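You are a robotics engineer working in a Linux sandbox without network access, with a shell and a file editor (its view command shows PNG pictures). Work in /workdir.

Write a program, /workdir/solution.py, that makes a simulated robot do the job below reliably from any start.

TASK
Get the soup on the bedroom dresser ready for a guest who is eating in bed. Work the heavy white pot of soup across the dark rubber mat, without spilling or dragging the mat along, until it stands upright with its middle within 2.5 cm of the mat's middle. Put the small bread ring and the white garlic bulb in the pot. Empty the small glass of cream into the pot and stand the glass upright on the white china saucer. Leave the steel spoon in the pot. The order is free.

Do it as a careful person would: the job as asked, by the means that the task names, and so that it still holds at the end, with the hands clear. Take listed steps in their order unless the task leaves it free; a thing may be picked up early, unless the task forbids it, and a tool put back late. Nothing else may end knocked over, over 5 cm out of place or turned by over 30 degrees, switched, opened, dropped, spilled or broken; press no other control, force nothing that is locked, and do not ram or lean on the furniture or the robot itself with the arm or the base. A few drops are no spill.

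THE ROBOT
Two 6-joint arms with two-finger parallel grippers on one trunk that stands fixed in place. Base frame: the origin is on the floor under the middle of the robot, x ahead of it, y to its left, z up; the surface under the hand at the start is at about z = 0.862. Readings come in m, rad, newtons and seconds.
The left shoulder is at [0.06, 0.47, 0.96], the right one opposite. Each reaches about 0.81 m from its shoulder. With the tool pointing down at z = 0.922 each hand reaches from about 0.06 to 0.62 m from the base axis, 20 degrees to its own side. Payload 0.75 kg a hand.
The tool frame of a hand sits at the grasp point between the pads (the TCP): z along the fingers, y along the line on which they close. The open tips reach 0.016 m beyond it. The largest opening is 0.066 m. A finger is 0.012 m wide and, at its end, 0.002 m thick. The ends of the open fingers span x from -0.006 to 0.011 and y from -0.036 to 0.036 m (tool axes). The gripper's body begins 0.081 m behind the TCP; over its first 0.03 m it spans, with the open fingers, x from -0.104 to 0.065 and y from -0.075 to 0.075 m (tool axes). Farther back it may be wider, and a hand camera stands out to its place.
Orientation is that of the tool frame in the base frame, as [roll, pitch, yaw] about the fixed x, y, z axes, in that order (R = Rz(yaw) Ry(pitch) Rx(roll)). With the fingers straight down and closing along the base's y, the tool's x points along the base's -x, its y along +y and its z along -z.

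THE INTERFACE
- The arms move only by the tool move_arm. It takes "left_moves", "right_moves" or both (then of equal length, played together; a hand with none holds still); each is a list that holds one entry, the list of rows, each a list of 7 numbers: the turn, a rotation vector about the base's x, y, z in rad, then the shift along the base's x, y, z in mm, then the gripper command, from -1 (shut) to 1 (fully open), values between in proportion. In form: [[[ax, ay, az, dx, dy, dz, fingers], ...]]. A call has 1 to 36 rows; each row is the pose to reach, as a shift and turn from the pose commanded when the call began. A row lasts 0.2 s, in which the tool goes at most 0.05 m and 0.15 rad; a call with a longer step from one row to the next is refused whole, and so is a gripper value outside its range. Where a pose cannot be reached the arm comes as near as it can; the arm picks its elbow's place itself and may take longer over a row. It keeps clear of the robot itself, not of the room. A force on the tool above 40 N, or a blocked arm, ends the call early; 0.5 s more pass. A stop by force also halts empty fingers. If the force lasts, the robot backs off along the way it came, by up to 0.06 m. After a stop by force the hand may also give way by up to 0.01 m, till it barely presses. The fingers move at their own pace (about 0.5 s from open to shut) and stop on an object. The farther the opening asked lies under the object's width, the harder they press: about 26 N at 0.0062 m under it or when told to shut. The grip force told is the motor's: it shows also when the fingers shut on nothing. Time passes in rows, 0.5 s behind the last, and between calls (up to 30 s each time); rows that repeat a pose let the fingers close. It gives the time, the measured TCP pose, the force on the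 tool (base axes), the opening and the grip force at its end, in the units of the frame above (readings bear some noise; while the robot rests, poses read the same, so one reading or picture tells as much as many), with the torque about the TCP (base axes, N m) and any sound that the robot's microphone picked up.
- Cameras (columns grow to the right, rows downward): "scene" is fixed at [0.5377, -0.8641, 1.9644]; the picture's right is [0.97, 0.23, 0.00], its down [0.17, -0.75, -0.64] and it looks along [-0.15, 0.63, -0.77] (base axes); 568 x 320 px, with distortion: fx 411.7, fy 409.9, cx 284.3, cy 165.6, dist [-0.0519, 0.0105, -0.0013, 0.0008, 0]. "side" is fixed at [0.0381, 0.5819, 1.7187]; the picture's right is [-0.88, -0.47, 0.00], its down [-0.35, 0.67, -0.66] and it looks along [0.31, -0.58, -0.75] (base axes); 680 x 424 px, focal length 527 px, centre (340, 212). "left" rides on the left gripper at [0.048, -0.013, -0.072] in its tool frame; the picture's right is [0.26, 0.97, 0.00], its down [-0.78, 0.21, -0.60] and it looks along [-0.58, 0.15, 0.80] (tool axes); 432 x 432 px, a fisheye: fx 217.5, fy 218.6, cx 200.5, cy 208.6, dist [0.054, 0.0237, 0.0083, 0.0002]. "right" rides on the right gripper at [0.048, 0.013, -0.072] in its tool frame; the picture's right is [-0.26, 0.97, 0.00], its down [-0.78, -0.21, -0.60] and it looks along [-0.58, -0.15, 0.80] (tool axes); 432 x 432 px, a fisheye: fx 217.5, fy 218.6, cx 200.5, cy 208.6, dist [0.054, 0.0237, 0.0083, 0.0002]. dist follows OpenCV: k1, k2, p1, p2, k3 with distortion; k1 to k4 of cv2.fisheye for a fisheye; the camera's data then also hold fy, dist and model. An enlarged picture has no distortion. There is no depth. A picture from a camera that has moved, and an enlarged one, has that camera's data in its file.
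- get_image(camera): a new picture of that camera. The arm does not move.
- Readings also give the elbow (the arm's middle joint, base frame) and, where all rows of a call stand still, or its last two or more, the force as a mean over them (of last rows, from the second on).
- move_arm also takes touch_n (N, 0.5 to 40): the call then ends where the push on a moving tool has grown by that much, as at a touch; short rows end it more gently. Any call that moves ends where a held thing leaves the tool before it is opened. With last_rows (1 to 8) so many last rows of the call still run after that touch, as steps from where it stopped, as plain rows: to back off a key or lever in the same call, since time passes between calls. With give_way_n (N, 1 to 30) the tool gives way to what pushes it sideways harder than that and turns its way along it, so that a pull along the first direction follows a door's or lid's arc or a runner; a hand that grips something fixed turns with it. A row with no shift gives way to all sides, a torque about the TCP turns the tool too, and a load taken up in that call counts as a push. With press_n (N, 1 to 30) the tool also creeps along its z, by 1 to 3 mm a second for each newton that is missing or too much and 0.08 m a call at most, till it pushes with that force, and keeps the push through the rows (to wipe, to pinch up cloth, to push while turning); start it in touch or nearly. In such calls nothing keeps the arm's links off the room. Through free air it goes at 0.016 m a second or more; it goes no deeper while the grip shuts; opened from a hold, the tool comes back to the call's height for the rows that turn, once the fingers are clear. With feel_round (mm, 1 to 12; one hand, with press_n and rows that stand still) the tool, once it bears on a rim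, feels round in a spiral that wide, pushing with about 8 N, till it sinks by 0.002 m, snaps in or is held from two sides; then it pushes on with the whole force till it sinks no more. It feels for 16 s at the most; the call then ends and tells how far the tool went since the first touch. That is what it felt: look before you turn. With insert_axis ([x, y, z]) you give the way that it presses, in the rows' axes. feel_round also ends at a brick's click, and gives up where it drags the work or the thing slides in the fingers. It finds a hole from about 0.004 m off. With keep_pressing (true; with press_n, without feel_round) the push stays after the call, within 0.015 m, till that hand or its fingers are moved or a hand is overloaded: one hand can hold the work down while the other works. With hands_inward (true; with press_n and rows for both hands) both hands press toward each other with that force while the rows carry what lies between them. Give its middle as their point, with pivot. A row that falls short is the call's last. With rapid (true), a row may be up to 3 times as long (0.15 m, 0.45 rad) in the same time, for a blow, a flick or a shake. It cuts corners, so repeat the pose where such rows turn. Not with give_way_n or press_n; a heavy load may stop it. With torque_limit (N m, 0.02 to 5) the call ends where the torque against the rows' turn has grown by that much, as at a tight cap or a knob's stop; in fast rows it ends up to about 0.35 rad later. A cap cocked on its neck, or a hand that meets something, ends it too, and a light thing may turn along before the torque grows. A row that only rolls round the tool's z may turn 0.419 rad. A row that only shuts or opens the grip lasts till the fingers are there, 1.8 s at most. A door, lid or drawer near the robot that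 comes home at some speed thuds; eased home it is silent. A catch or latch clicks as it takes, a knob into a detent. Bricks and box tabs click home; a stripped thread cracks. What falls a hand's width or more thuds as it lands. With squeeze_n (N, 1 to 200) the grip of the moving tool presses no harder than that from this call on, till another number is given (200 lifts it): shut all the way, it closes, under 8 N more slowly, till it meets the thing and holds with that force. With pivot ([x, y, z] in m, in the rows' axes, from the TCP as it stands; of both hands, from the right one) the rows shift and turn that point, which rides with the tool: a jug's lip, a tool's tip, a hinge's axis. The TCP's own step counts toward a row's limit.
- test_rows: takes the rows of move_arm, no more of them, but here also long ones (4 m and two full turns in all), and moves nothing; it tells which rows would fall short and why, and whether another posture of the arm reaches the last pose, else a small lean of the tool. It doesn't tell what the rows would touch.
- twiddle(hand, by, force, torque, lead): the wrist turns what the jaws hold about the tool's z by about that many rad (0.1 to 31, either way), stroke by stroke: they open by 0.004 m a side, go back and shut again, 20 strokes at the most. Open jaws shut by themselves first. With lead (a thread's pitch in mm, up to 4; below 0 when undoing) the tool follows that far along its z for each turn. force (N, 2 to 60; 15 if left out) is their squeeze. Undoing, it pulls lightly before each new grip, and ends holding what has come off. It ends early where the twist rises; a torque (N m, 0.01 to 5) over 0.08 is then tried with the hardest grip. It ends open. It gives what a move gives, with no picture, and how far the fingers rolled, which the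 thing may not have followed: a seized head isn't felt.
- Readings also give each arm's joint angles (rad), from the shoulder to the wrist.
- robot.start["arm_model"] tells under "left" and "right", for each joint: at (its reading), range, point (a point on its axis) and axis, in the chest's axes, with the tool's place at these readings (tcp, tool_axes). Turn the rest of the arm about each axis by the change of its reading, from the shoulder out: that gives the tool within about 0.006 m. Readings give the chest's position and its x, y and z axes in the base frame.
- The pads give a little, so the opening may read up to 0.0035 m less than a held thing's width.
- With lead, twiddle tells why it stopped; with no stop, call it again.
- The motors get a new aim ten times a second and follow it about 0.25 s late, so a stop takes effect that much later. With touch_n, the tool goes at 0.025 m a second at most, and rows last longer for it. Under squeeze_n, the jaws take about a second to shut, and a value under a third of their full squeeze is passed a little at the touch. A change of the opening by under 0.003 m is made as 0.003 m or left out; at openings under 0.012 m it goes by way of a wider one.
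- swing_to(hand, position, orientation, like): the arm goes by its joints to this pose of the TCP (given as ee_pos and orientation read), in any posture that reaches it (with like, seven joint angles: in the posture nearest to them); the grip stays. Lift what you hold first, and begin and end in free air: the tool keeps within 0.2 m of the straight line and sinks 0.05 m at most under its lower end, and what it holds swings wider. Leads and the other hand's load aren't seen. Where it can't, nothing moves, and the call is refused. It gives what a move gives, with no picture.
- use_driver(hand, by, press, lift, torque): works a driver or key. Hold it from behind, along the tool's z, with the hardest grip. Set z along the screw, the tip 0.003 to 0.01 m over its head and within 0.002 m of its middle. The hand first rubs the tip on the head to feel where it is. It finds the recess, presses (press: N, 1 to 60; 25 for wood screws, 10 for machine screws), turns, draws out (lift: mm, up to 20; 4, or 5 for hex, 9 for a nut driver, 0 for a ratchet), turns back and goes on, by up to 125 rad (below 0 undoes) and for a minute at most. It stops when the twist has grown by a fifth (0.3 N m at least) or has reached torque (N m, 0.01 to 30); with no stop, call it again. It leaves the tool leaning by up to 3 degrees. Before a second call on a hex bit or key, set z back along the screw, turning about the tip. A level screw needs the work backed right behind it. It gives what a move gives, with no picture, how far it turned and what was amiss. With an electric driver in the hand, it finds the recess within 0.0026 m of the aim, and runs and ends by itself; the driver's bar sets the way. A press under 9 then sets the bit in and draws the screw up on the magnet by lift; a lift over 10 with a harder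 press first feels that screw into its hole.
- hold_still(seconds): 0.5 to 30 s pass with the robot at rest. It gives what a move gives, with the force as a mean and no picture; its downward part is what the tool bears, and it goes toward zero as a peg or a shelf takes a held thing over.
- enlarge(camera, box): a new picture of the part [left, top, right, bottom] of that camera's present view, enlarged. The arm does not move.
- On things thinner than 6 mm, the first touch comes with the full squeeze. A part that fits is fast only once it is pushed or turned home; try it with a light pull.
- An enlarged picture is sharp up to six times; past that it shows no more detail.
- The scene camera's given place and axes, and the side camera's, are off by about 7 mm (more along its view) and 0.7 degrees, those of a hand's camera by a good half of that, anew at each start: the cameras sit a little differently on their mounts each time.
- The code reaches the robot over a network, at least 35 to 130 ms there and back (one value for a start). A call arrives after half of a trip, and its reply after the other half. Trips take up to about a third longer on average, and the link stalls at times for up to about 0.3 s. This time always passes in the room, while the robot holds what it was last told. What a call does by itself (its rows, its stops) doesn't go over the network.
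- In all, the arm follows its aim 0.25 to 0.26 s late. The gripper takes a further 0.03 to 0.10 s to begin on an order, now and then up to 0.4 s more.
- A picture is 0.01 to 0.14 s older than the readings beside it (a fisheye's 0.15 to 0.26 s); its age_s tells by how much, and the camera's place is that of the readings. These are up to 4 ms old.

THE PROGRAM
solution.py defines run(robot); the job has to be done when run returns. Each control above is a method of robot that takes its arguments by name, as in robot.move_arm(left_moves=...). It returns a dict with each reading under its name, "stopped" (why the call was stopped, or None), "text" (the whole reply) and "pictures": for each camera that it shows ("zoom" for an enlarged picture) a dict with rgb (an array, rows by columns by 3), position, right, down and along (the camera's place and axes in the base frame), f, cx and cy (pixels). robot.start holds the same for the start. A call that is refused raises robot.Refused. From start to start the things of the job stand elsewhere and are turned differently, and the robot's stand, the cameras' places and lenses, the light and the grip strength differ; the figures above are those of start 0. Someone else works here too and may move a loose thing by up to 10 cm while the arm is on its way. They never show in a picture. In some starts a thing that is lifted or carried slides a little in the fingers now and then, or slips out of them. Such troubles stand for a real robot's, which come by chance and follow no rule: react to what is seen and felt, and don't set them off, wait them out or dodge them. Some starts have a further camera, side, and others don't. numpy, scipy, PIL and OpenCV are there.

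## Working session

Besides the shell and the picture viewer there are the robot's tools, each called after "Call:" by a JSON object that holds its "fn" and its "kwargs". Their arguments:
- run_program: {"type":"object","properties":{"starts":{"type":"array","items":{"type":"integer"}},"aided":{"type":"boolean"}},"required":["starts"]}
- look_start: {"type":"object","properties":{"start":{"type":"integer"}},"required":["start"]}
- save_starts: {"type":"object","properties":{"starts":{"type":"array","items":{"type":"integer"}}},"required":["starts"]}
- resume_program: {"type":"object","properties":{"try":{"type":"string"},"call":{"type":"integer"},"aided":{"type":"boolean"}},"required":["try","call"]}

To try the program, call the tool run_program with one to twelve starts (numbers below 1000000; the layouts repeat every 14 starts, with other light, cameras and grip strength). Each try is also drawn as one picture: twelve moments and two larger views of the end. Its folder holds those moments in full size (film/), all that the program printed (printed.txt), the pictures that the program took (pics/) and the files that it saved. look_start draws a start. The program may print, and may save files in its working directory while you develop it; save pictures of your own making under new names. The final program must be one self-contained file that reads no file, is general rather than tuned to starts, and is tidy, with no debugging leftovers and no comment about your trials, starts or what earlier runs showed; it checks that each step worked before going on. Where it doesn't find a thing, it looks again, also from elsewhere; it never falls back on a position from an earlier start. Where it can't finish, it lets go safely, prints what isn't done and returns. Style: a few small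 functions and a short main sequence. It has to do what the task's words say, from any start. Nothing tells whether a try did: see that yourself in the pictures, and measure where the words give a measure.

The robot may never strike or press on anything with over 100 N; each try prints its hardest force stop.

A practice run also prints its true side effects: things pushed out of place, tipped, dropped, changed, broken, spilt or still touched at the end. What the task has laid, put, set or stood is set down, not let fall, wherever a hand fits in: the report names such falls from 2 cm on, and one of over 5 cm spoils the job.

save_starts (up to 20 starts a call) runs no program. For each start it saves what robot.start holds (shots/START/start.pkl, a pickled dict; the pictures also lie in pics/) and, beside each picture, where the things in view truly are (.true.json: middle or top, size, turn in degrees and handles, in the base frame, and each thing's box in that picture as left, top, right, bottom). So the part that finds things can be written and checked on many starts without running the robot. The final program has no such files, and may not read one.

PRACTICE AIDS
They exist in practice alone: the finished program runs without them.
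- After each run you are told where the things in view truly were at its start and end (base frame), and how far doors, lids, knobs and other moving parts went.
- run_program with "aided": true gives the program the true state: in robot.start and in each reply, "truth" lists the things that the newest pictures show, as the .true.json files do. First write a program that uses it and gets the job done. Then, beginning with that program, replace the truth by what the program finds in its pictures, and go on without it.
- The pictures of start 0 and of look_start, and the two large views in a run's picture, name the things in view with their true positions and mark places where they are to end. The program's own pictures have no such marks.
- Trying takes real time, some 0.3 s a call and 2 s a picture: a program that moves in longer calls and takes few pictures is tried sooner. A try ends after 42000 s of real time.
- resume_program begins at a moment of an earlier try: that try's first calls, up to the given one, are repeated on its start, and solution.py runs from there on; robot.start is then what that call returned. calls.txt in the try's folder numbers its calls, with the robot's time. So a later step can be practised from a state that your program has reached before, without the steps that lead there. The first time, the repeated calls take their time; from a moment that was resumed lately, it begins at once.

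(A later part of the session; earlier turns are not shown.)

```bash
cd /workdir && cat src/e_steps.py src/f_main.py
```

```text
# ---------------------------------------------------------------- taking and letting go

Load = collections.namedtuple("Load", "kind hold width taken_at")


def holds(hand):
    """Whether the load still keeps the fingers apart, once they have come to rest."""
    if hand.load is not None and hand.read("finger_force") < 3:
        hand.move([hand.pose] * 8)
    return hand.load is not None and hand.read("opening") > 0.5 * hand.load.width


def check_hold(hand):
    if not holds(hand):
        raise Trouble(f"the {hand.load.kind.name} has slipped out")


def grasp(hand, kind, force, widths):
    """Shut on a thing, lift it a little and note how it is held: the hand's pose as seen from the thing."""
    width = hand.shut(force)
    if not widths[0] < width < widths[1]:
        raise Trouble(f"the {kind.name} is not in the fingers")
    pose, place = hand.pose, hand.known.pop(kind)[:3, 3]
    across = unit(at_height(pose[:3, 1], 0))
    thing = frame(place + across * (across @ (pose[:3, 3] - place)), turn("z", heading_of(across) - 90))
    hand.load = Load(kind, np.linalg.inv(thing) @ pose, width, pose)
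    lift(hand, pose[2, 3] + 0.03, 0.04)
    check_hold(hand)


def release(hand, width):
    """Open the fingers this wide and tell the pose in which the load was left."""
    check_hold(hand)
    pose = hand.pose @ np.linalg.inv(hand.load.hold)
    hand.open(width)
    return pose


def let_go(hand):
    """Set a load down where it was taken, loosen the fingers and draw the hand clear."""
    if holds(hand):
        travel(hand, raised(hand.load.taken_at, 0.05), speed=0.07)
        hand.touch_down(hand.load.taken_at)
    hand.open(max(hand.read("opening") + 0.008, 0.036))
    lift(hand, TOP + 0.16, 0.07)


# ---------------------------------------------------------------- the cream

def grasp_glass(hand, grip):
    """Shut softly first: quick fingers would make the cream slop."""
    hand.settle(grip, 0.002)
    hand.shut(4)
    grasp(hand, GLASS, 200, (0.03, 0.052))


def take_glass(hand):
    """Pinch the glass at its centre of mass, so that its weight does not tip it in the fingers."""
    def plan(glass):
        place = glass[:3, 3] + 0.024 * UP
        ways = hand.heading_to(place) + np.array([0, 10, -10, 20, -20, 30, -30, 45, 60])
        return choose(hand, [frame(place, pointing(way, 30)) for way in ways], obstacles_but(hand, GLASS))

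    hand.open()
    grip = plan(look_closely(hand, GLASS, lambda glass: raised(plan(glass), 0.055)))
    hover(hand, GLASS, grip)
    grasp_glass(hand, grip)


def pouring_pose(hand, pot, tilt):
    """The hand's pose with the glass tilted about its lip, low over the pot."""
    way = hand.heading_to(pot[:3, 3])
    spout = way + 65 + 60 * tilt / 106
    axes = turn("z", spout) @ turn("y", tilt) @ turn("z", -45)
    ahead = np.interp(tilt, (40, 80), (0.018, 0.0)) * towards(spout) - 0.006 * towards(way)
    lip = at_height(pot[:3, 3] + ahead, POT_RIM + np.interp(tilt, (0, 25, 70, 106), (0.04, 0.03, 0.038, 0.06)))
    return frame(lip - axes @ (GLASS_RADIUS * towards(45.0) + GLASS_HEIGHT * UP), axes) @ hand.load.hold


def soup_is_creamy(hand):
    """Cream turns the red soup orange."""
    points = grid(look_at_pot(hand)[:3, 3], 0.06, 0.005, SOUP_LEVEL)
    soup = points[hand.view.sample(warm(hand.view), points) > 0.9]
    red, green, _ = np.median(hand.view.colours(soup), 0)
    return red - green < 0.65


def pour_cream(hand):
    if not holds(hand):
        take_glass(hand)
    pot = look_at_pot(hand, 0.07)
    hand.settle(pouring_pose(hand, pot, 0), 0.005)
    check_hold(hand)
    for tilts in (np.linspace(0, 40, 11), np.linspace(40, 72, 11), np.linspace(72, 106, 11)):
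        hand.follow([pouring_pose(hand, pot, tilt) for tilt in tilts[1:]])
    hand.follow([hand.pose] * 12)
    hand.follow([raised(pouring_pose(hand, pot, 106 * (1 - share)), 0.06 * share) for share in eased(30)])
    if not soup_is_creamy(hand):
        raise Trouble("the soup shows no cream")


def stand_glass(hand):
    def plan(saucer):
        place = at_height(saucer[:3, 3], SAUCER_FLOOR)
        way = hand.heading_to(place)
        shifts = np.vstack([np.zeros(3), circle(0.012, 8), circle(0.024, 12)])
        return choose(hand, [frame(place + shift, turn("z", way + aside)) @ hand.load.hold
                             for shift in shifts for aside in (0, 10, 20, 30)], obstacles_but(hand, SAUCER))

    if not holds(hand):
        take_glass(hand)
    goal = plan(look_closely(hand, SAUCER, lambda saucer: raised(plan(saucer), 0.09)))
    hover(hand, SAUCER, goal)
    hand.touch_down(goal)
    grip = hand.pose
    glass = hand.known[GLASS] = release(hand, FULL_OPENING)
    lift(hand, grip[2, 3] + 0.07, 0.05)
    above = hand.pose
    if apart(look_closely(hand, SAUCER, lambda _: above)[:3, 3], glass[:3, 3]) > 0.045:
        grasp_glass(hand, grip)
        raise Trouble("the glass has missed the saucer")


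# ---------------------------------------------------------------- the pot

def pull_pot(hand):
    """Pinch the pot's wall and draw it to the mat's middle in short, slow strokes."""
    def plan(pot):
        wall = [0, hand.side * (POT_RADIUS - 0.002), POT_RIM - TOP - 0.03]
        return pot @ frame(wall, turn("x", -hand.side * 3) @ pointing(0, 20))

    hand.open(0.036)
    pot = look_closely(hand, POT, lambda pot: raised(plan(pot), 0.09))
    hand.settle(raised(plan(pot), 0.045), 0.005)
    hand.settle(plan(pot), 0.004)
    if not 0.001 < hand.shut() < 0.01:
        raise Trouble("the pot's wall is not in the fingers")
    end = frame(hand.place + hand.known[MAT][:3, 3] - pot[:3, 3], hand.pose[:3, :3])
    for _ in range(12):
        rest = apart(hand.place, end[:3, 3])
        if rest > 0.003:
            hand.go(blend(hand.pose, end, min(1, 0.03 / rest)), 0.02)
    let_go(hand)
    hand.open()


def pot_is_centred(hand):
    return apart(seek(hand, POT)[:3, 3], seek(hand, MAT)[:3, 3]) < 0.016


def centre_pot(hand):
    if not pot_is_centred(hand):
        pull_pot(hand)
        if not pot_is_centred(hand):
            raise Trouble("the pot is off the mat's middle")


# ---------------------------------------------------------------- the bread ring and the garlic

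def take_food(hand, kind, force):
    """Grip a round thing as deep as can be, with the fingertips just off the dresser."""
    def plan(food, obstacles):
        place = food[:3, 3] + 0.003 * UP
        return choose(hand, [frame(place, pointing(hand.heading_to(place) + aside, lean)) for lean in (8, 20, 30)
                             for aside in (0, 20, -20, 40, -40, 60, -60, 80, -80)], obstacles)

    hand.open()
    food = look_closely(hand, kind, lambda food: raised(plan(food, obstacles_but(hand, kind)), 0.07))
    grip = plan(food, np.vstack([obstacles_but(hand, kind), clutter_round(hand, kind)]))
    hover(hand, kind, grip)
    hand.skim(grip)
    grasp(hand, kind, force, (0.025, 0.056))


def lay_in_pot(hand, aside, ahead, z, lean):
    pot = look_at_pot(hand)[:3, 3]
    way = hand.heading_to(pot) + aside
    goal = frame(at_height(pot + ahead * towards(way), z), pointing(way, lean))
    way_in = [within_reach(hand, goal @ frame([0, 0, -back], np.eye(3))) for back in (0.09, 0.045, 0.0)]
    check_hold(hand)
    for pose in way_in:
        hand.settle(pose, 0.005)
    release(hand, hand.read("opening") + 0.01)
    for pose in way_in[-2::-1]:
        hand.go(pose, 0.06)


def shows_in_soup(hand, kind):
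    """Look for food in the soup; again more steeply, since the pot's near wall may hide it."""
    radius, least = {RING: (0.017, 0.075), GARLIC: (0.008, 0.27)}[kind]
    for lean in (30, 12):
        pot = look_at_pot(hand, lean=lean)
        if palest_patch(hand.view, pot[:3, 3], radius) > least:
            return True
    return False


def add_food(hand, kind, force, **way_in):
    """Food whose place is no longer known may have slipped into the soup, so look there first."""
    if not holds(hand):
        if kind not in hand.known and shows_in_soup(hand, kind):
            return
        take_food(hand, kind, force)
    lay_in_pot(hand, **way_in)
    if not shows_in_soup(hand, kind):
        raise Trouble(f"the {kind.name} does not show in the soup")


def add_ring(hand):
    add_food(hand, RING, force=10, aside=0, ahead=-0.002, z=SOUP_LEVEL + 0.005, lean=10)


def add_garlic(hand):
    add_food(hand, GARLIC, force=16, aside=35, ahead=0.025, z=POT_FLOOR + 0.02, lean=16)


# ---------------------------------------------------------------- the spoon

def take_spoon(hand):
    def plan(spoon):
        return choose(hand, [spoon @ frame([-back, 0, 0.005], turn("x", roll) @ pointing(0, lean))
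                             for roll in (0, 4, 8, 12) for back in (0.1, 0.09, 0.08, 0.12)
                             for lean in (28, 24, 20, 34, 15)], obstacles_but(hand, SPOON), 0.03)

    hand.open()
    grip = plan(look_closely(hand, SPOON, lambda spoon: raised(plan(spoon), 0.06)))
    hand.open(0.03)
    hand.touch_down(grip)
    grasp(hand, SPOON, 200, (0.002, 0.014))


def lay_spoon_aside(hand):
    """Move the spoon to the mat's far corner, where the pot will not bar the way to it."""
    if not holds(hand):
        take_spoon(hand)
    spoon = hand.known[MAT] @ frame([MAT_HALF[0] + 0.124, hand.side * (MAT_HALF[1] - 0.033), 0], np.eye(3))
    hand.go(raised(spoon @ hand.load.hold, 0.03), 0.07)
    hand.touch_down(spoon @ hand.load.hold)
    release(hand, 0.03)
    hand.known[SPOON] = spoon
    lift(hand, TOP + 0.08, 0.07)
    hand.open()


def add_spoon(hand):
    """Lower the bowl to the pot's floor, with the handle over the rim."""
    if not holds(hand):
        take_spoon(hand)
    pot = look_at_pot(hand, aside=0.06)[:3, 3]
    way = hand.heading_to(pot) + hand.side * 25
    check_hold(hand)
    for ahead, height, slope in ((0.035, 0.105, 5), (0.04, 0.075, 14), (0.046, 0.042, 24), (0.048, 0.014, 32)):
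        tip = frame(at_height(pot + ahead * towards(way), POT_FLOOR + height), turn("z", way) @ turn("y", slope))
        hand.settle(tip @ frame([-0.03, 0, -0.004], np.eye(3)) @ hand.load.hold, 0.005)
    left_at = release(hand, 0.025)
    lift(hand, TOP + 0.16, 0.05)
    hand.open()
    if apart(look_at_pot(hand)[:3, 3], left_at[:3, 3]) > POT_RADIUS:
        raise Trouble("the spoon has missed the pot")


# ---------------------------------------------------------------- the job

def succeeds(step, hand):
    try:
        step(hand)
    except (Trouble, hand.robot.Refused) as trouble:
        print(f"{step.__name__}: {trouble}")
        return False
    return True


def attempt(step, hand, tries=6):
    """Do a step, starting afresh after trouble. If it will not work, let go and say so."""
    for _ in range(tries):
        if succeeds(step, hand):
            return True
        if not holds(hand):
            succeeds(let_go, hand)
    succeeds(let_go, hand)
    print("Not done:", step.__name__.replace("_", " "))
    return False


def run(robot):
    readings, known = dict(robot.start), {}
    left, right = (Hand(robot, name, readings, known) for name in ("left", "right"))
    if not (attempt(calibrate, right, 2) and attempt(calibrate, left, 2)):
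        print("Not done: the whole job")
        return
    known[MAT] = align(right, left)
    for step in (look_round, pour_cream, stand_glass, park):
        attempt(step, left)
    for step in (look_round, lay_spoon_aside, centre_pot, add_ring, add_garlic, add_spoon, centre_pot, park):
        attempt(step, right)
```

```bash
cd /workdir && cat src/b_find.py src/d_setup.py
```

```text
# ---------------------------------------------------------------- finding things

def dark(view):
    return ramp(view.light, -0.4, -0.8)


def warm(view):
    return ramp(view.tint, -0.12, -0.4)


def blue(view):
    return ramp(view.tint, 0.27, 0.52)


def grey(view):
    return ramp(view.tint, 0.0, 0.15) * ramp(view.light, -0.85, -0.55)


def white(view):
    return ramp(view.tint + 0.3 * np.maximum(view.light, -0.1), 0.0, 0.15) * ramp(view.light, -0.7, -0.4)


def steely(view):
    return 3.5 * ramp(view.tint, -0.06, 0.14) * ramp(view.tint, 0.22, 0.17) * ramp(view.light, -0.85, -0.55)


def ivory(view):
    not_bluish = np.maximum(ramp(view.tint - 0.2 * view.light, 0.22, 0.17), view.glare)
    return 5 * not_bluish * ramp(view.tint, -0.12, 0.09) * ramp(view.log_colour[..., 2], -0.25, 0.5)


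def round_shape(*profile):
    """Outline of an upright round thing with these (height, radius) sections, as an eye sees it."""
    heights, radii = np.transpose(profile)
    rays = circle(1.0, 32)

    def outline(places, heading, eye, grow):
        scale = 1 / np.maximum(eye[2] - TOP - heights, 0.01)
        extent = ((at_height(places - eye, 0) @ rays.T)[..., None] + radii) * scale
        widest = extent.argmax(-1)
        return places[:, None] + (radii[widest] + grow)[..., None] * rays + heights[widest][..., None] * UP
    return outline


def soup_shape(places, heading, eye, grow):
    """Outline of as much of the soup as shows over the pot's rim."""
    parts = []
    for z, other_z in ((SOUP_LEVEL, POT_RIM), (POT_RIM, SOUP_LEVEL)):
        points = at_height(places, z)[:, None] + circle(POT_RADIUS + grow, 32)
        crossing = eye + (points - eye) * (other_z - eye[2]) / (z - eye[2])
        shows = apart(crossing, places[:, None]) < POT_RADIUS + grow
        parts.append(np.where(shows[..., None], points, np.nan))
    return np.concatenate(parts, 1)


def mat_edge(heading, count=12):
    """Points along the mat's edges, from its middle, and the outward direction at each."""
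    along = np.linspace(-0.93, 0.93, count)[:, None]
    normals = towards(np.arange(4) * 90.0)
    points = np.concatenate([(normal + along * np.cross(UP, normal)) * [*MAT_HALF, 0] for normal in normals])
    axes = turn("z", heading)
    return points @ axes.T + (MAT_TOP - TOP) * UP, np.repeat(normals, count, 0) @ axes.T


def mat_shape(places, heading, eye, grow):
    points, normals = mat_edge(heading)
    return places[:, None] + points + grow * normals


def spoon_shape(places, heading, eye, grow):
    """Outline of the spoon: its place is the bowl's middle, its heading from the handle to the bowl."""
    bowl = circle(1.0, 14)[np.r_[0:6, 9:14]] * [0.030 + grow, 0.017 + grow, 0]
    handle = [[x, side * max(0.0, 0.0025 - 0.018 * x + grow), 0]
              for x in -np.geomspace(0.04, 0.155, 12) for side in (-1, 1)]
    points = np.vstack([bowl, handle, [[0.030 - SPOON_LENGTH - grow, 0, 0]]])
    return places[:, None] + points @ turn("z", heading).T + 0.005 * UP


class Kind:
    """How a thing looks: its colour, its outline, and how well these must fit to count as found."""

    def __init__(self, name, colour, shape, size, least, headings=(0.0,)):
        self.name, self.colour, self.shape = name, colour, shape
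        self.size, self.least, self.headings = size, least, headings


MAT = Kind("mat", dark, mat_shape, 0.06, 0.45, np.arange(-90.0, 90.0, 6.0))
POT = Kind("pot", warm, soup_shape, 0.04, 0.38)
TANK = Kind("humidifier", blue, round_shape((0.10, TANK_RADIUS), (TANK_TOP - TOP, TANK_RADIUS)), 0.05, 0.3)
SAUCER = Kind("saucer", grey, round_shape((SAUCER_RIM - TOP, SAUCER_RADIUS + 0.003)), 0.04, 0.38)
GLASS = Kind("glass", white, round_shape((0.005, 0.016), (GLASS_HEIGHT - 0.001, 0.022)), 0.02, 0.52)
GARLIC = Kind("garlic", ivory, round_shape((0.003, 0.012), (0.009, 0.021), (0.017, 0.024), (0.026, 0.019),
                                           (0.034, 0.009)), 0.02, 0.75)
RING = Kind("bread ring", warm, round_shape((0.002, 0.0195), (0.0055, 0.021), (0.009, 0.0195)), 0.016, 0.35)
SPOON = Kind("spoon", steely, spoon_shape, 0.02, 0.62, np.arange(-180.0, 180.0, 3.0))


def contrast(view, layer, inside, outside):
    """For each row of points: along what share of it a layer drops outwards; less if little is in sight."""
    drops = np.clip(view.sample(layer, inside) - view.sample(layer, outside), -1, 1)
    seen, wanted = np.isfinite(drops).sum(-1), np.isfinite(inside + outside)[..., 0].sum(-1)
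    return np.nansum(drops, -1) / np.maximum(seen, 1) * ramp(seen / np.maximum(wanted, 1), 0.3, 0.55)


def best_fit(view, layer, kind, places, headings, margins):
    """The place and heading where the colour is most inside the outline and least outside it."""
    best = (-1.0, places[0], headings[0])
    for heading in headings:
        scores = np.mean([contrast(view, layer, kind.shape(places, heading, view.eye, -margin),
                                   kind.shape(places, heading, view.eye, margin)) for margin in margins], 0)
        if scores.max() > best[0]:
            best = (scores.max(), places[scores.argmax()], heading)
    return best


def locate(view, kind, middle, half):
    """Score, place and heading of the best match on the dresser's top within `half` of `middle`."""
    layer, step = kind.colour(view), kind.size / 4
    places = grid(middle, half, step, TOP)
    places = places[places[:, 0] < BACK_EDGE - kind.size / 2]
    if kind is SPOON:
        places = places[places[:, 0] > FRONT_EDGE + 0.04]
        bowl, around = (places[:, None] + circle(radius, 12) for radius in (0.009, 0.036))
        places = places[np.argsort(-contrast(view, layer, bowl, around))[:400]]
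    margins = (kind.size / 6, kind.size / 2.5)
    _, place, heading = best_fit(view, layer, kind, places, kind.headings, margins)
    for fine in (step / 3, step / 9):
        turns = np.linspace(-3, 3, 7) * fine / step * 3 if len(kind.headings) > 1 else np.zeros(1)
        places = grid(place, 3 * fine, fine, TOP)
        _, place, heading = best_fit(view, layer, kind, places, heading + turns, (0.001, 0.002, margins[0]))
    return best_fit(view, layer, kind, place[None], [heading], margins)


def find(view, kind, middle, half):
    """The thing's pose on the dresser's top, or None if it is not seen there."""
    score, place, heading = locate(view, kind, middle, half)
    return frame(place, turn("z", heading)) if score >= kind.least else None


def palest_patch(view, pot, radius):
    """By how much a circle of this radius on the soup is paler than the soup round it, at best."""
    paleness = view.log_colour[..., 1] - view.log_colour[..., 0]
    places = grid(pot, 0.054, 0.003, SOUP_LEVEL)
    places = places[apart(places, pot) < 0.055, None]
    inside, outside = (view.sample(paleness, places + circle(reach)) for reach in (radius, 0.026))
    return np.percentile(np.nan_to_num(inside - outside), 35, axis=1).max()


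def drum(place, radius, low, high):
    return np.vstack([at_height(place, z) + circle(radius) for z in (low, high)])


# ---------------------------------------------------------------- calibration

def wood_colour(view):
    """The commonest colour of the dresser's top."""
    colours = view.colours(grid([0.5, 0.0], [0.18, 0.45], 0.01, TOP))
    light = colours.mean(-1)
    return np.median(colours[light > np.nanpercentile(light, 75) - 0.4], 0)


def tip_corners(view):
    return apply(view.hand_pose, [[0.005, side * (view.opening / 2 + 0.0005), 0.0] for side in (-1, 1)])


def seen_tips(raws, wood):
    """Pixels of the two fingertips: the points of what stays dark in all pictures."""
    always_dark = np.max([raw.light for raw in raws], 0) < wood.mean() - 0.5
    parts, _ = ndimage.label(always_dark)
    rows, columns = np.nonzero(always_dark & (np.bincount(parts.ravel())[parts] > 3000))
    pixels, view, tips = np.c_[columns, rows], raws[0], []
    for side, expected in zip((-1, 1), view.project(tip_corners(view))):
        root = view.project(apply(view.hand_pose, finger_corners(side, view.opening)[4:8].mean(0)))
        near = pixels[np.linalg.norm(pixels - expected, axis=1) < 55]
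        if len(near) == 0:
            raise Trouble("a hand camera does not show the fingers")
        tips.append(near[np.argsort(near @ (expected - root))[-3:]].mean(0))
    return np.array(tips)


def seen_edges(view, mat, reach):
    """For each point on the mat's edge: the pixel where dark turns bright, and the direction across."""
    points, normals = mat_points(mat, view.eye)
    pixels = view.project(points)
    along = unit(view.project(points + 0.001 * np.cross(UP, normals)) - pixels)
    across = along[:, ::-1] * [-1, 1]
    across *= np.sign(np.sum((view.project(points + 0.001 * normals) - pixels) * across, 1))[:, None]
    steps = np.arange(-reach - 4, reach + 4.01, 0.2)
    line = pixels[:, None] + across[:, None] * steps[:, None]
    light = read_pixels(np.exp(view.light), line)
    slope = ndimage.gaussian_filter1d(light, 3, axis=1, order=1)[:, 20:-20]
    slope = np.nan_to_num(slope) * (light[:, :-40] < 0.55) * (light[:, 40:] > 0.65)
    sharpest = (slope * (1 - 0.5 * np.abs(steps[20:-20]) / reach)).argmax(1)
    return line[np.arange(len(line)), sharpest + 20], across * (slope.max(1) > 0.012)[:, None]


def mat_points(mat, eye):
    """The mat's outline for (x, y, heading): on the sides that face the eye it is the lower edge."""
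    points, normals = mat_edge(mat[2], 30)
    points = points + at_height(mat, TOP)
    points[np.sum((eye - points) * normals, 1) > 0, 2] = TOP
    return points, normals


def fit_errors(hand, raws, mat, pot):
    """Fit the joints' and the camera's errors to the mat's edges and the fingertips."""
    spread = np.r_[np.radians([0.4, 0.6, 0.7, 2, 2, 2, 0.4, 0.4, 0.4]), [0.004] * 3]
    tips = seen_tips(raws, hand.wood)

    def misfit(guess, edges):
        views = [hand.corrected(raw, guess[:12]) for raw in raws]
        tip_misfit = (views[0].project(tip_corners(views[0])) - tips).ravel()
        parts = [np.sum((view.project(mat_points(guess[12:], view.eye)[0]) - pixels) * across, 1)
                 for view, (pixels, across) in zip(views, edges)]
        return np.concatenate([np.zeros(0), *parts]), np.r_[3 * tip_misfit, 3 * guess[:12] / spread]

    def softened(guess, edges, scale):
        edge_misfit, rest = misfit(guess, edges)
        return np.r_[edge_misfit / np.sqrt(1 + (edge_misfit / scale) ** 2), rest]

    guess = least_squares(softened, np.r_[np.zeros(12), mat], args=([], 1.0)).x
    for reach in (24, 18, 12, 7, 4):
        hand.errors = guess[:12]
        pot_now = pot + at_height(guess[12:] - mat, 0)
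        pot_body = drum(pot_now, POT_RADIUS + 0.008, TOP, POT_RIM)
        edges = [seen_edges(hand.look(raw).without(pot_body, reach // 2), guess[12:], reach) for raw in raws]
        guess = least_squares(softened, guess, args=(edges, reach / 4), x_scale=np.r_[spread, 0.01, 0.01, 1],
                              max_nfev=15).x
    hand.errors = guess[:12]
    edge_misfit = np.abs(misfit(guess, edges)[0])
    return guess[12:], np.count_nonzero((edge_misfit > 0) & (edge_misfit < 1)) / len(edge_misfit)


# ---------------------------------------------------------------- getting ready and looking round

def lookouts(hand):
    """Poses from which the camera sees the mat and this hand's side of the dresser."""
    return [frame([x, hand.side * y, z], pointing(hand.side * heading, lean))
            for x, y, z, heading, lean in ((0.27, 0.17, 1.16, -15, 25), (0.42, 0.13, 1.10, -20, 32),
                                           (0.27, 0.28, 1.15, 0, 25), (0.24, 0.05, 1.10, -10, 25))]


def park(hand):
    travel(hand, frame([0.25, hand.side * 0.35, 1.16], pointing(-hand.side * 30)), TOP + 0.19)


def calibrate(hand):
    """Picture the mat from several poses, fit the hand's errors and note the mat's (x, y, heading)."""
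    hand.go(lookouts(hand)[0])
    hand.measure_play()
    for lookout in lookouts(hand):
        hand.errors = np.zeros(12)
        travel(hand, lookout)
        raws = [hand.snap()]
        hand.wood = wood_colour(raws[0])
        view = hand.look(raws[0])
        score, mat, heading = locate(view, MAT, [0.48, 0.0], [0.15, 0.35])
        if score < MAT.least:
            continue
        pot = locate(view, POT, mat, 0.17)[1]
        for aside, reach, z, lean, spin in ((0, 0.44, 1.10, 20, 70), (0, 0.44, 1.10, 20, 0), (0, 0.44, 1.10, 20, -70),
                                            (12, 0.47, 1.06, 20, -60), (-12, 0.30, 1.05, 25, 0)):
            way = hand.heading_to(mat) - hand.side * aside
            hand.go(frame(at_height(hand.shoulder + reach * towards(way), z), pointing(way, lean, -hand.side * spin)))
            raws.append(hand.snap())
        hand.mat, quality = fit_errors(hand, raws, np.r_[mat[:2], heading], pot)
        if quality > 0.3:
            park(hand)
            return
    raise Trouble("the mat is not found")


def align(first, second):
    """Turn the two waists' errors until both hands see the mat at one place, and tell its pose."""
    sweeps = [np.cross(hand.model["axis"][0], at_height(hand.mat, 0) - hand.shoulder)[:2] for hand in (first, second)]
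    angles = np.linalg.solve(np.c_[sweeps[0], -sweeps[1]], second.mat[:2] - first.mat[:2])
    first.errors[0] += angles[0]
    second.errors[0] += angles[1]
    heading = first.mat[2] + np.degrees(angles[0]) * first.model["axis"][0][2]
    return frame(at_height(first.mat[:2] + angles[0] * sweeps[0], TOP), turn("z", heading))


LOOKALIKES = {MAT: [POT], RING: [POT], GLASS: [POT, TANK, SAUCER], SAUCER: [POT, TANK],
              GARLIC: [POT, SAUCER, GLASS, SPOON], SPOON: [POT, SAUCER, GLASS, GARLIC]}


def spot(hand, kind, middle, half):
    """Look for a thing from where the hand is, and note its pose if it is seen."""
    hand.view = hand.look()
    pose = find(without_things(hand.view, hand.known, LOOKALIKES.get(kind, [])), kind, middle, half)
    if pose is not None:
        hand.known[kind] = pose
    return pose


def sightings(hand, kind):
    """The poses at which a thing shows from one lookout after another."""
    for lookout in lookouts(hand):
        travel(hand, lookout)
        pose = spot(hand, kind, [0.5, hand.side * 0.21], [0.23, 0.37])
        if pose is not None:
            yield pose


def seek(hand, kind):
    for pose in sightings(hand, kind):
        return pose
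    raise Trouble(f"the {kind.name} is not found")


def look_round(hand):
    """Note where the things on this hand's side stand, so as to keep clear of them."""
    if hand.side > 0:
        travel(hand, frame([0.2, 0.3, 1.16], pointing(10, 38)))
        spot(hand, TANK, [0.5, 0.35], 0.25)
    for kind in (POT, SAUCER, GLASS) if hand.side > 0 else (GARLIC, RING):
        next(sightings(hand, kind), None)


def look_closely(hand, kind, viewpoint, speed=0.11):
    """Go to the viewpoint that belongs to a thing's pose, till a look from there finds it still in that pose.

    If it does not show, seek it from afar and come back to a higher viewpoint."""
    last_seen = [hand.known[kind]] if kind in hand.known else []
    for misses, before in enumerate(itertools.chain(last_seen, sightings(hand, kind))):
        for _ in range(3):
            travel(hand, raised(viewpoint(before), 0.025 * misses), speed=speed)
            now = spot(hand, kind, before[:3, 3], 0.11)
            if now is None:
                break
            if np.less(gap(now, before), (0.02, 10)).all():
                return now
            before = now
    raise Trouble(f"the {kind.name} is not found")


def hover(hand, kind, goal):
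    """Stop just over a goal for a last look, since someone may have moved the thing meanwhile."""
    hand.settle(raised(goal, 0.045), 0.004)
    before = hand.known[kind][:3, 3]
    score, now, _ = locate(hand.look(), kind, before, 0.04)
    if score < 0.5 * kind.least or apart(now, before) > 0.015:
        raise Trouble(f"the {kind.name} is no longer in its place")


def look_at_pot(hand, speed=0.11, aside=0.0, lean=30):
    """Look down into the pot; from aside if what the hand holds would hide it."""
    def viewpoint(pot):
        way = hand.heading_to(pot[:3, 3]) + hand.side * 15
        place = pot[:3, 3] + turn("z", way) @ [-0.0015 * lean, hand.side * aside, 0]
        return frame(at_height(place, POT_RIM + 0.095), pointing(way, lean))

    return look_closely(hand, POT, viewpoint, speed)
```

```bash
cd /workdir && cat sm.sh lg.sh; ls; ls tries 2>/dev/null | tail -20; cat p5.py; cat p0.py; cat src/z_dev.py
```

```text
#!/bin/bash
for d in runs/$1_*; do echo == $d; cat $d/printed.txt; grep '^#!!' $d/log.txt | cut -c1-130;  grep 'stopped\|REFUSED\|sound\|heard\|reach' $d/log.txt | grep -v '^#\|get_image' | sed -E 's/stops so far[^N]*N//; s/ +/ /g' | cut -c1-250; grep '# locate' $d/log.txt | awk '{k=$3; v=($3=="bread"?$5:$4); a[k]=a[k]" "v} END{for(k in a) if (k!="mat") printf "%s%s; ",k,a[k]}' | sed 's/ 0\./ /g'; echo; done
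#!/bin/bash
# lg.sh run from [to]
awk -v a=$2 -v b=${3:-9999} '{ if ($1 ~ /^[0-9]+$/) n=$1; if (n>=a && n<=b) print }' runs/$1/log.txt | grep -v get_image | sed -E 's/attempt>//; s/stops so far[^N]*N//; s/ q \[[^]]*\]//; s/ +/ /g' | cut -c1-${W:-200}
bench.py
bench2.py
build.sh
c1.py
cal.py
cal2.py
cal3.py
devlib.py
ed.py
expo.py
feat.py
final_v1.py
final_v2.py
final_v3.py
final_v4.py
fj.py
fs.py
g1.py
g2.py
g3.py
geo.py
gfit.py
gr.py
gs.py
gsil.py
gw.py
ik.py
lag.py
lg.sh
lib.py
mont.py
off.py
p0.py
p1.py
p2.py
p3.py
p4.py
p5.py
pc.py
pg.py
pg2.py
pg3.py
pg4.py
pg5.py
pg6.py
pg7.py
pg8.py
pg9.py
pics
pour.py
pour2.py
pour3.py
pv.py
pv2.py
pv3.py
pv4.py
rg.sh
runs
s1.py
sc.py
shots
show.py
sm.sh
solution.py
sp.py
sp2.py
sp3.py
sp4.py
sr.py
sr2.py
sr3.py
src
src_012
src_old
st47.py
st60.py
start0
t1.py
td.py
tips.py
view
_lay=lay_in_pot; _seen=set()
def lay_in_pot(hand,**k):
    kind=hand.load.kind
    if kind is RING and kind not in _seen:
        _seen.add(kind)
        pot=look_at_pot(hand)[:3,3]; way=hand.heading_to(pot)
        hand.settle(frame(at_height(pot-.03*towards(way),POT_RIM+.0),pointing(way,10)),.005)
        hand.open(); raise Trouble('injected drop in pot')
    if kind is GARLIC and kind not in _seen:
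        _seen.add(kind); hand.open(); raise Trouble('injected drop on top')
    _lay(hand,**k)
_pp=palest_patch
def palest_patch(v,p,r):
    s=_pp(v,p,r); print('patch',r,round(s,3)); return s
_ar=add_ring
def add_ring(hand):
    if RING in hand.known: shows_in_soup(hand,RING)
    _ar(hand)



# ======================================================== DEV
import pickle as _pk, traceback as _tb
class _Rec:
    def __init__(s,r):
        s._r=r; s.start=r.start; s.Refused=r.Refused; s.log=[]; s.moves=[]; s.f=open('log.txt','w'); s.T={}; s.n=0; s._upd(r.start); s.last=dict(r.start)
    def _upd(s,r):
        for t in r.get('truth') or []: s.T[t['name']]=t
    def at(s,n): return np.array(s.T[n].get('centre',s.T[n].get('top')))
    def say(s,*a):
        with np.printoptions(precision=4,suppress=True,linewidth=200): print(*a,file=s.f,flush=True)
    def __getattr__(s,name):
        fn=getattr(s._r,name)
        def call(**kw):
            s.n+=1
            who='>'.join(f.name for f in _tb.extract_stack()[:-1] if 'solution' in f.filename and f.name not in('run','follow','_f','move','attempt','succeeds','_s','_w','go','<listcomp>','<lambda>','_main'))
            try: r=fn(**kw)
            except s.Refused as e: s.say(s.n,who,'REFUSED',e); raise
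            s._upd(r)
            if 't' in r: s.last=r
            if name=='move_arm':
                for h in('left','right'):
                    if h+'_moves' in kw:
                        rows=kw[h+'_moves'][0]; s.moves.append(dict(n=s.n,hand=h,who=who,rows=rows,read={k:v for k,v in r.items() if k not in('pictures','truth')})); H=_H.get(h); p=''
                        if H is not None:
                            H.readings.update(r); p=np.round(H.place,4)
                        extra=[l for l in r['text'].split('\n') if not l.startswith(('left_','right_','t:','chest','left joints','right joints'))]
                        s.say(s.n,r['t'],who,h[0],len(rows),'d',np.round(rows[-1][3:6],1).tolist(),'tip',p,'e',np.round((p-s.want[:3,3])*1e3).astype(int).tolist(),'F',r[h+'_wrist_force'],'o',r[h+'_opening'],r[h+'_finger_force'],'q',np.round(np.delete(r[h+'_joint angles'],2),2).tolist(),*extra)
            else: s.say(s.n,who,name,kw if name!='test_rows' else r['text'])
            if r.get('pictures'):
                s.log.append(dict(n=s.n,who=who,pics={c:{**p,'rgb':cv2.imencode('.webp',p['rgb'],[cv2.IMWRITE_WEBP_QUALITY,101])[1]} for c,p in r['pictures'].items()},truth=dict(s.T),read={k:v for k,v in s.last.items() if k not in('pictures','truth','text')},errors={h:H.errors.copy() for h,H in _H.items()},wood={h:H.wood.copy() for h,H in _H.items()},known={k.name:np.copy(v) for H in _H.values() for k,v in H.known.items()}))
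            return r
        return call
_H={}
_init=Hand.__init__
def _i(s,robot,name,*a): _init(s,robot,name,*a); _H[name]=s
Hand.__init__=_i
_TN={'mat':'bar mat','pot':'small enamel pot','humidifier':'air humidifier','saucer':'saucer','glass':'small glass','garlic':'garlic','bread ring':'hard bread ring','spoon':'soup spoon'}
_loc=locate
def locate(view,kind,middle,half,*a,**k):
    r=_loc(view,kind,middle,half,*a,**k); t=DEV.T.get(_TN.get(kind.name)); x=''
    if t:
        p=np.array(t.get('centre',t.get('top')))+(.0655*towards(t['yaw']+90.) if kind is SPOON else 0); x=('err',np.round((r[1]-p)[:2]*1e3),'z',p[2],'yaw',t.get('yaw'),'tilt',t.get('tilt'))
    DEV.say('# locate',kind.name,'%.2f'%r[0],r[1][:2],'%.1f'%r[2],*x)
    DEV.log[-1].setdefault('loc',[]).append((kind.name,np.copy(middle),half,r))
    if t and ASSIST and kind not in(MAT,) and p[2]<1.05 and MAT in _H['left'].known:
        near=np.all(np.abs(p[:2]-np.asarray(middle)[:2])<np.asarray(half)+.02)
        if near and (r[0]<kind.least or apart(p,r[1])>.03):
            r=_loc(view,kind,p,.015); DEV.say('#!! ASSIST',kind.name,r)
            r=(1,r[1],r[2]) if r[0]>.2 else (1,at_height(p,TOP),t['yaw']+90 if kind is SPOON else 0.)
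    return r
ASSIST=globals().get('ASSIST',False)
_fol=Hand.move
def _f(s,poses,**k):
    DEV.want=poses[-1]; return _fol(s,poses,**k)
Hand.move=_f
def _snapped(fn,before):
    def _w(hand,*a):
        if before: hand.snap()
        r=fn(hand,*a)
        if not before: hand.snap()
        return r
    return _w
grasp=_snapped(grasp,False); release=_snapped(release,True)
_print=print
def print(*a,**k):
    if 'file' not in k: DEV.say('#!! PRINT',*a)
    _print(*a,**k)
_main=run
def run(robot):
    global DEV
    DEV=_Rec(robot)
    try: _main(DEV)
    finally: _pk.dump(dict(start=robot.start,log=DEV.log,moves=DEV.moves),open('log.pkl','wb'))
```

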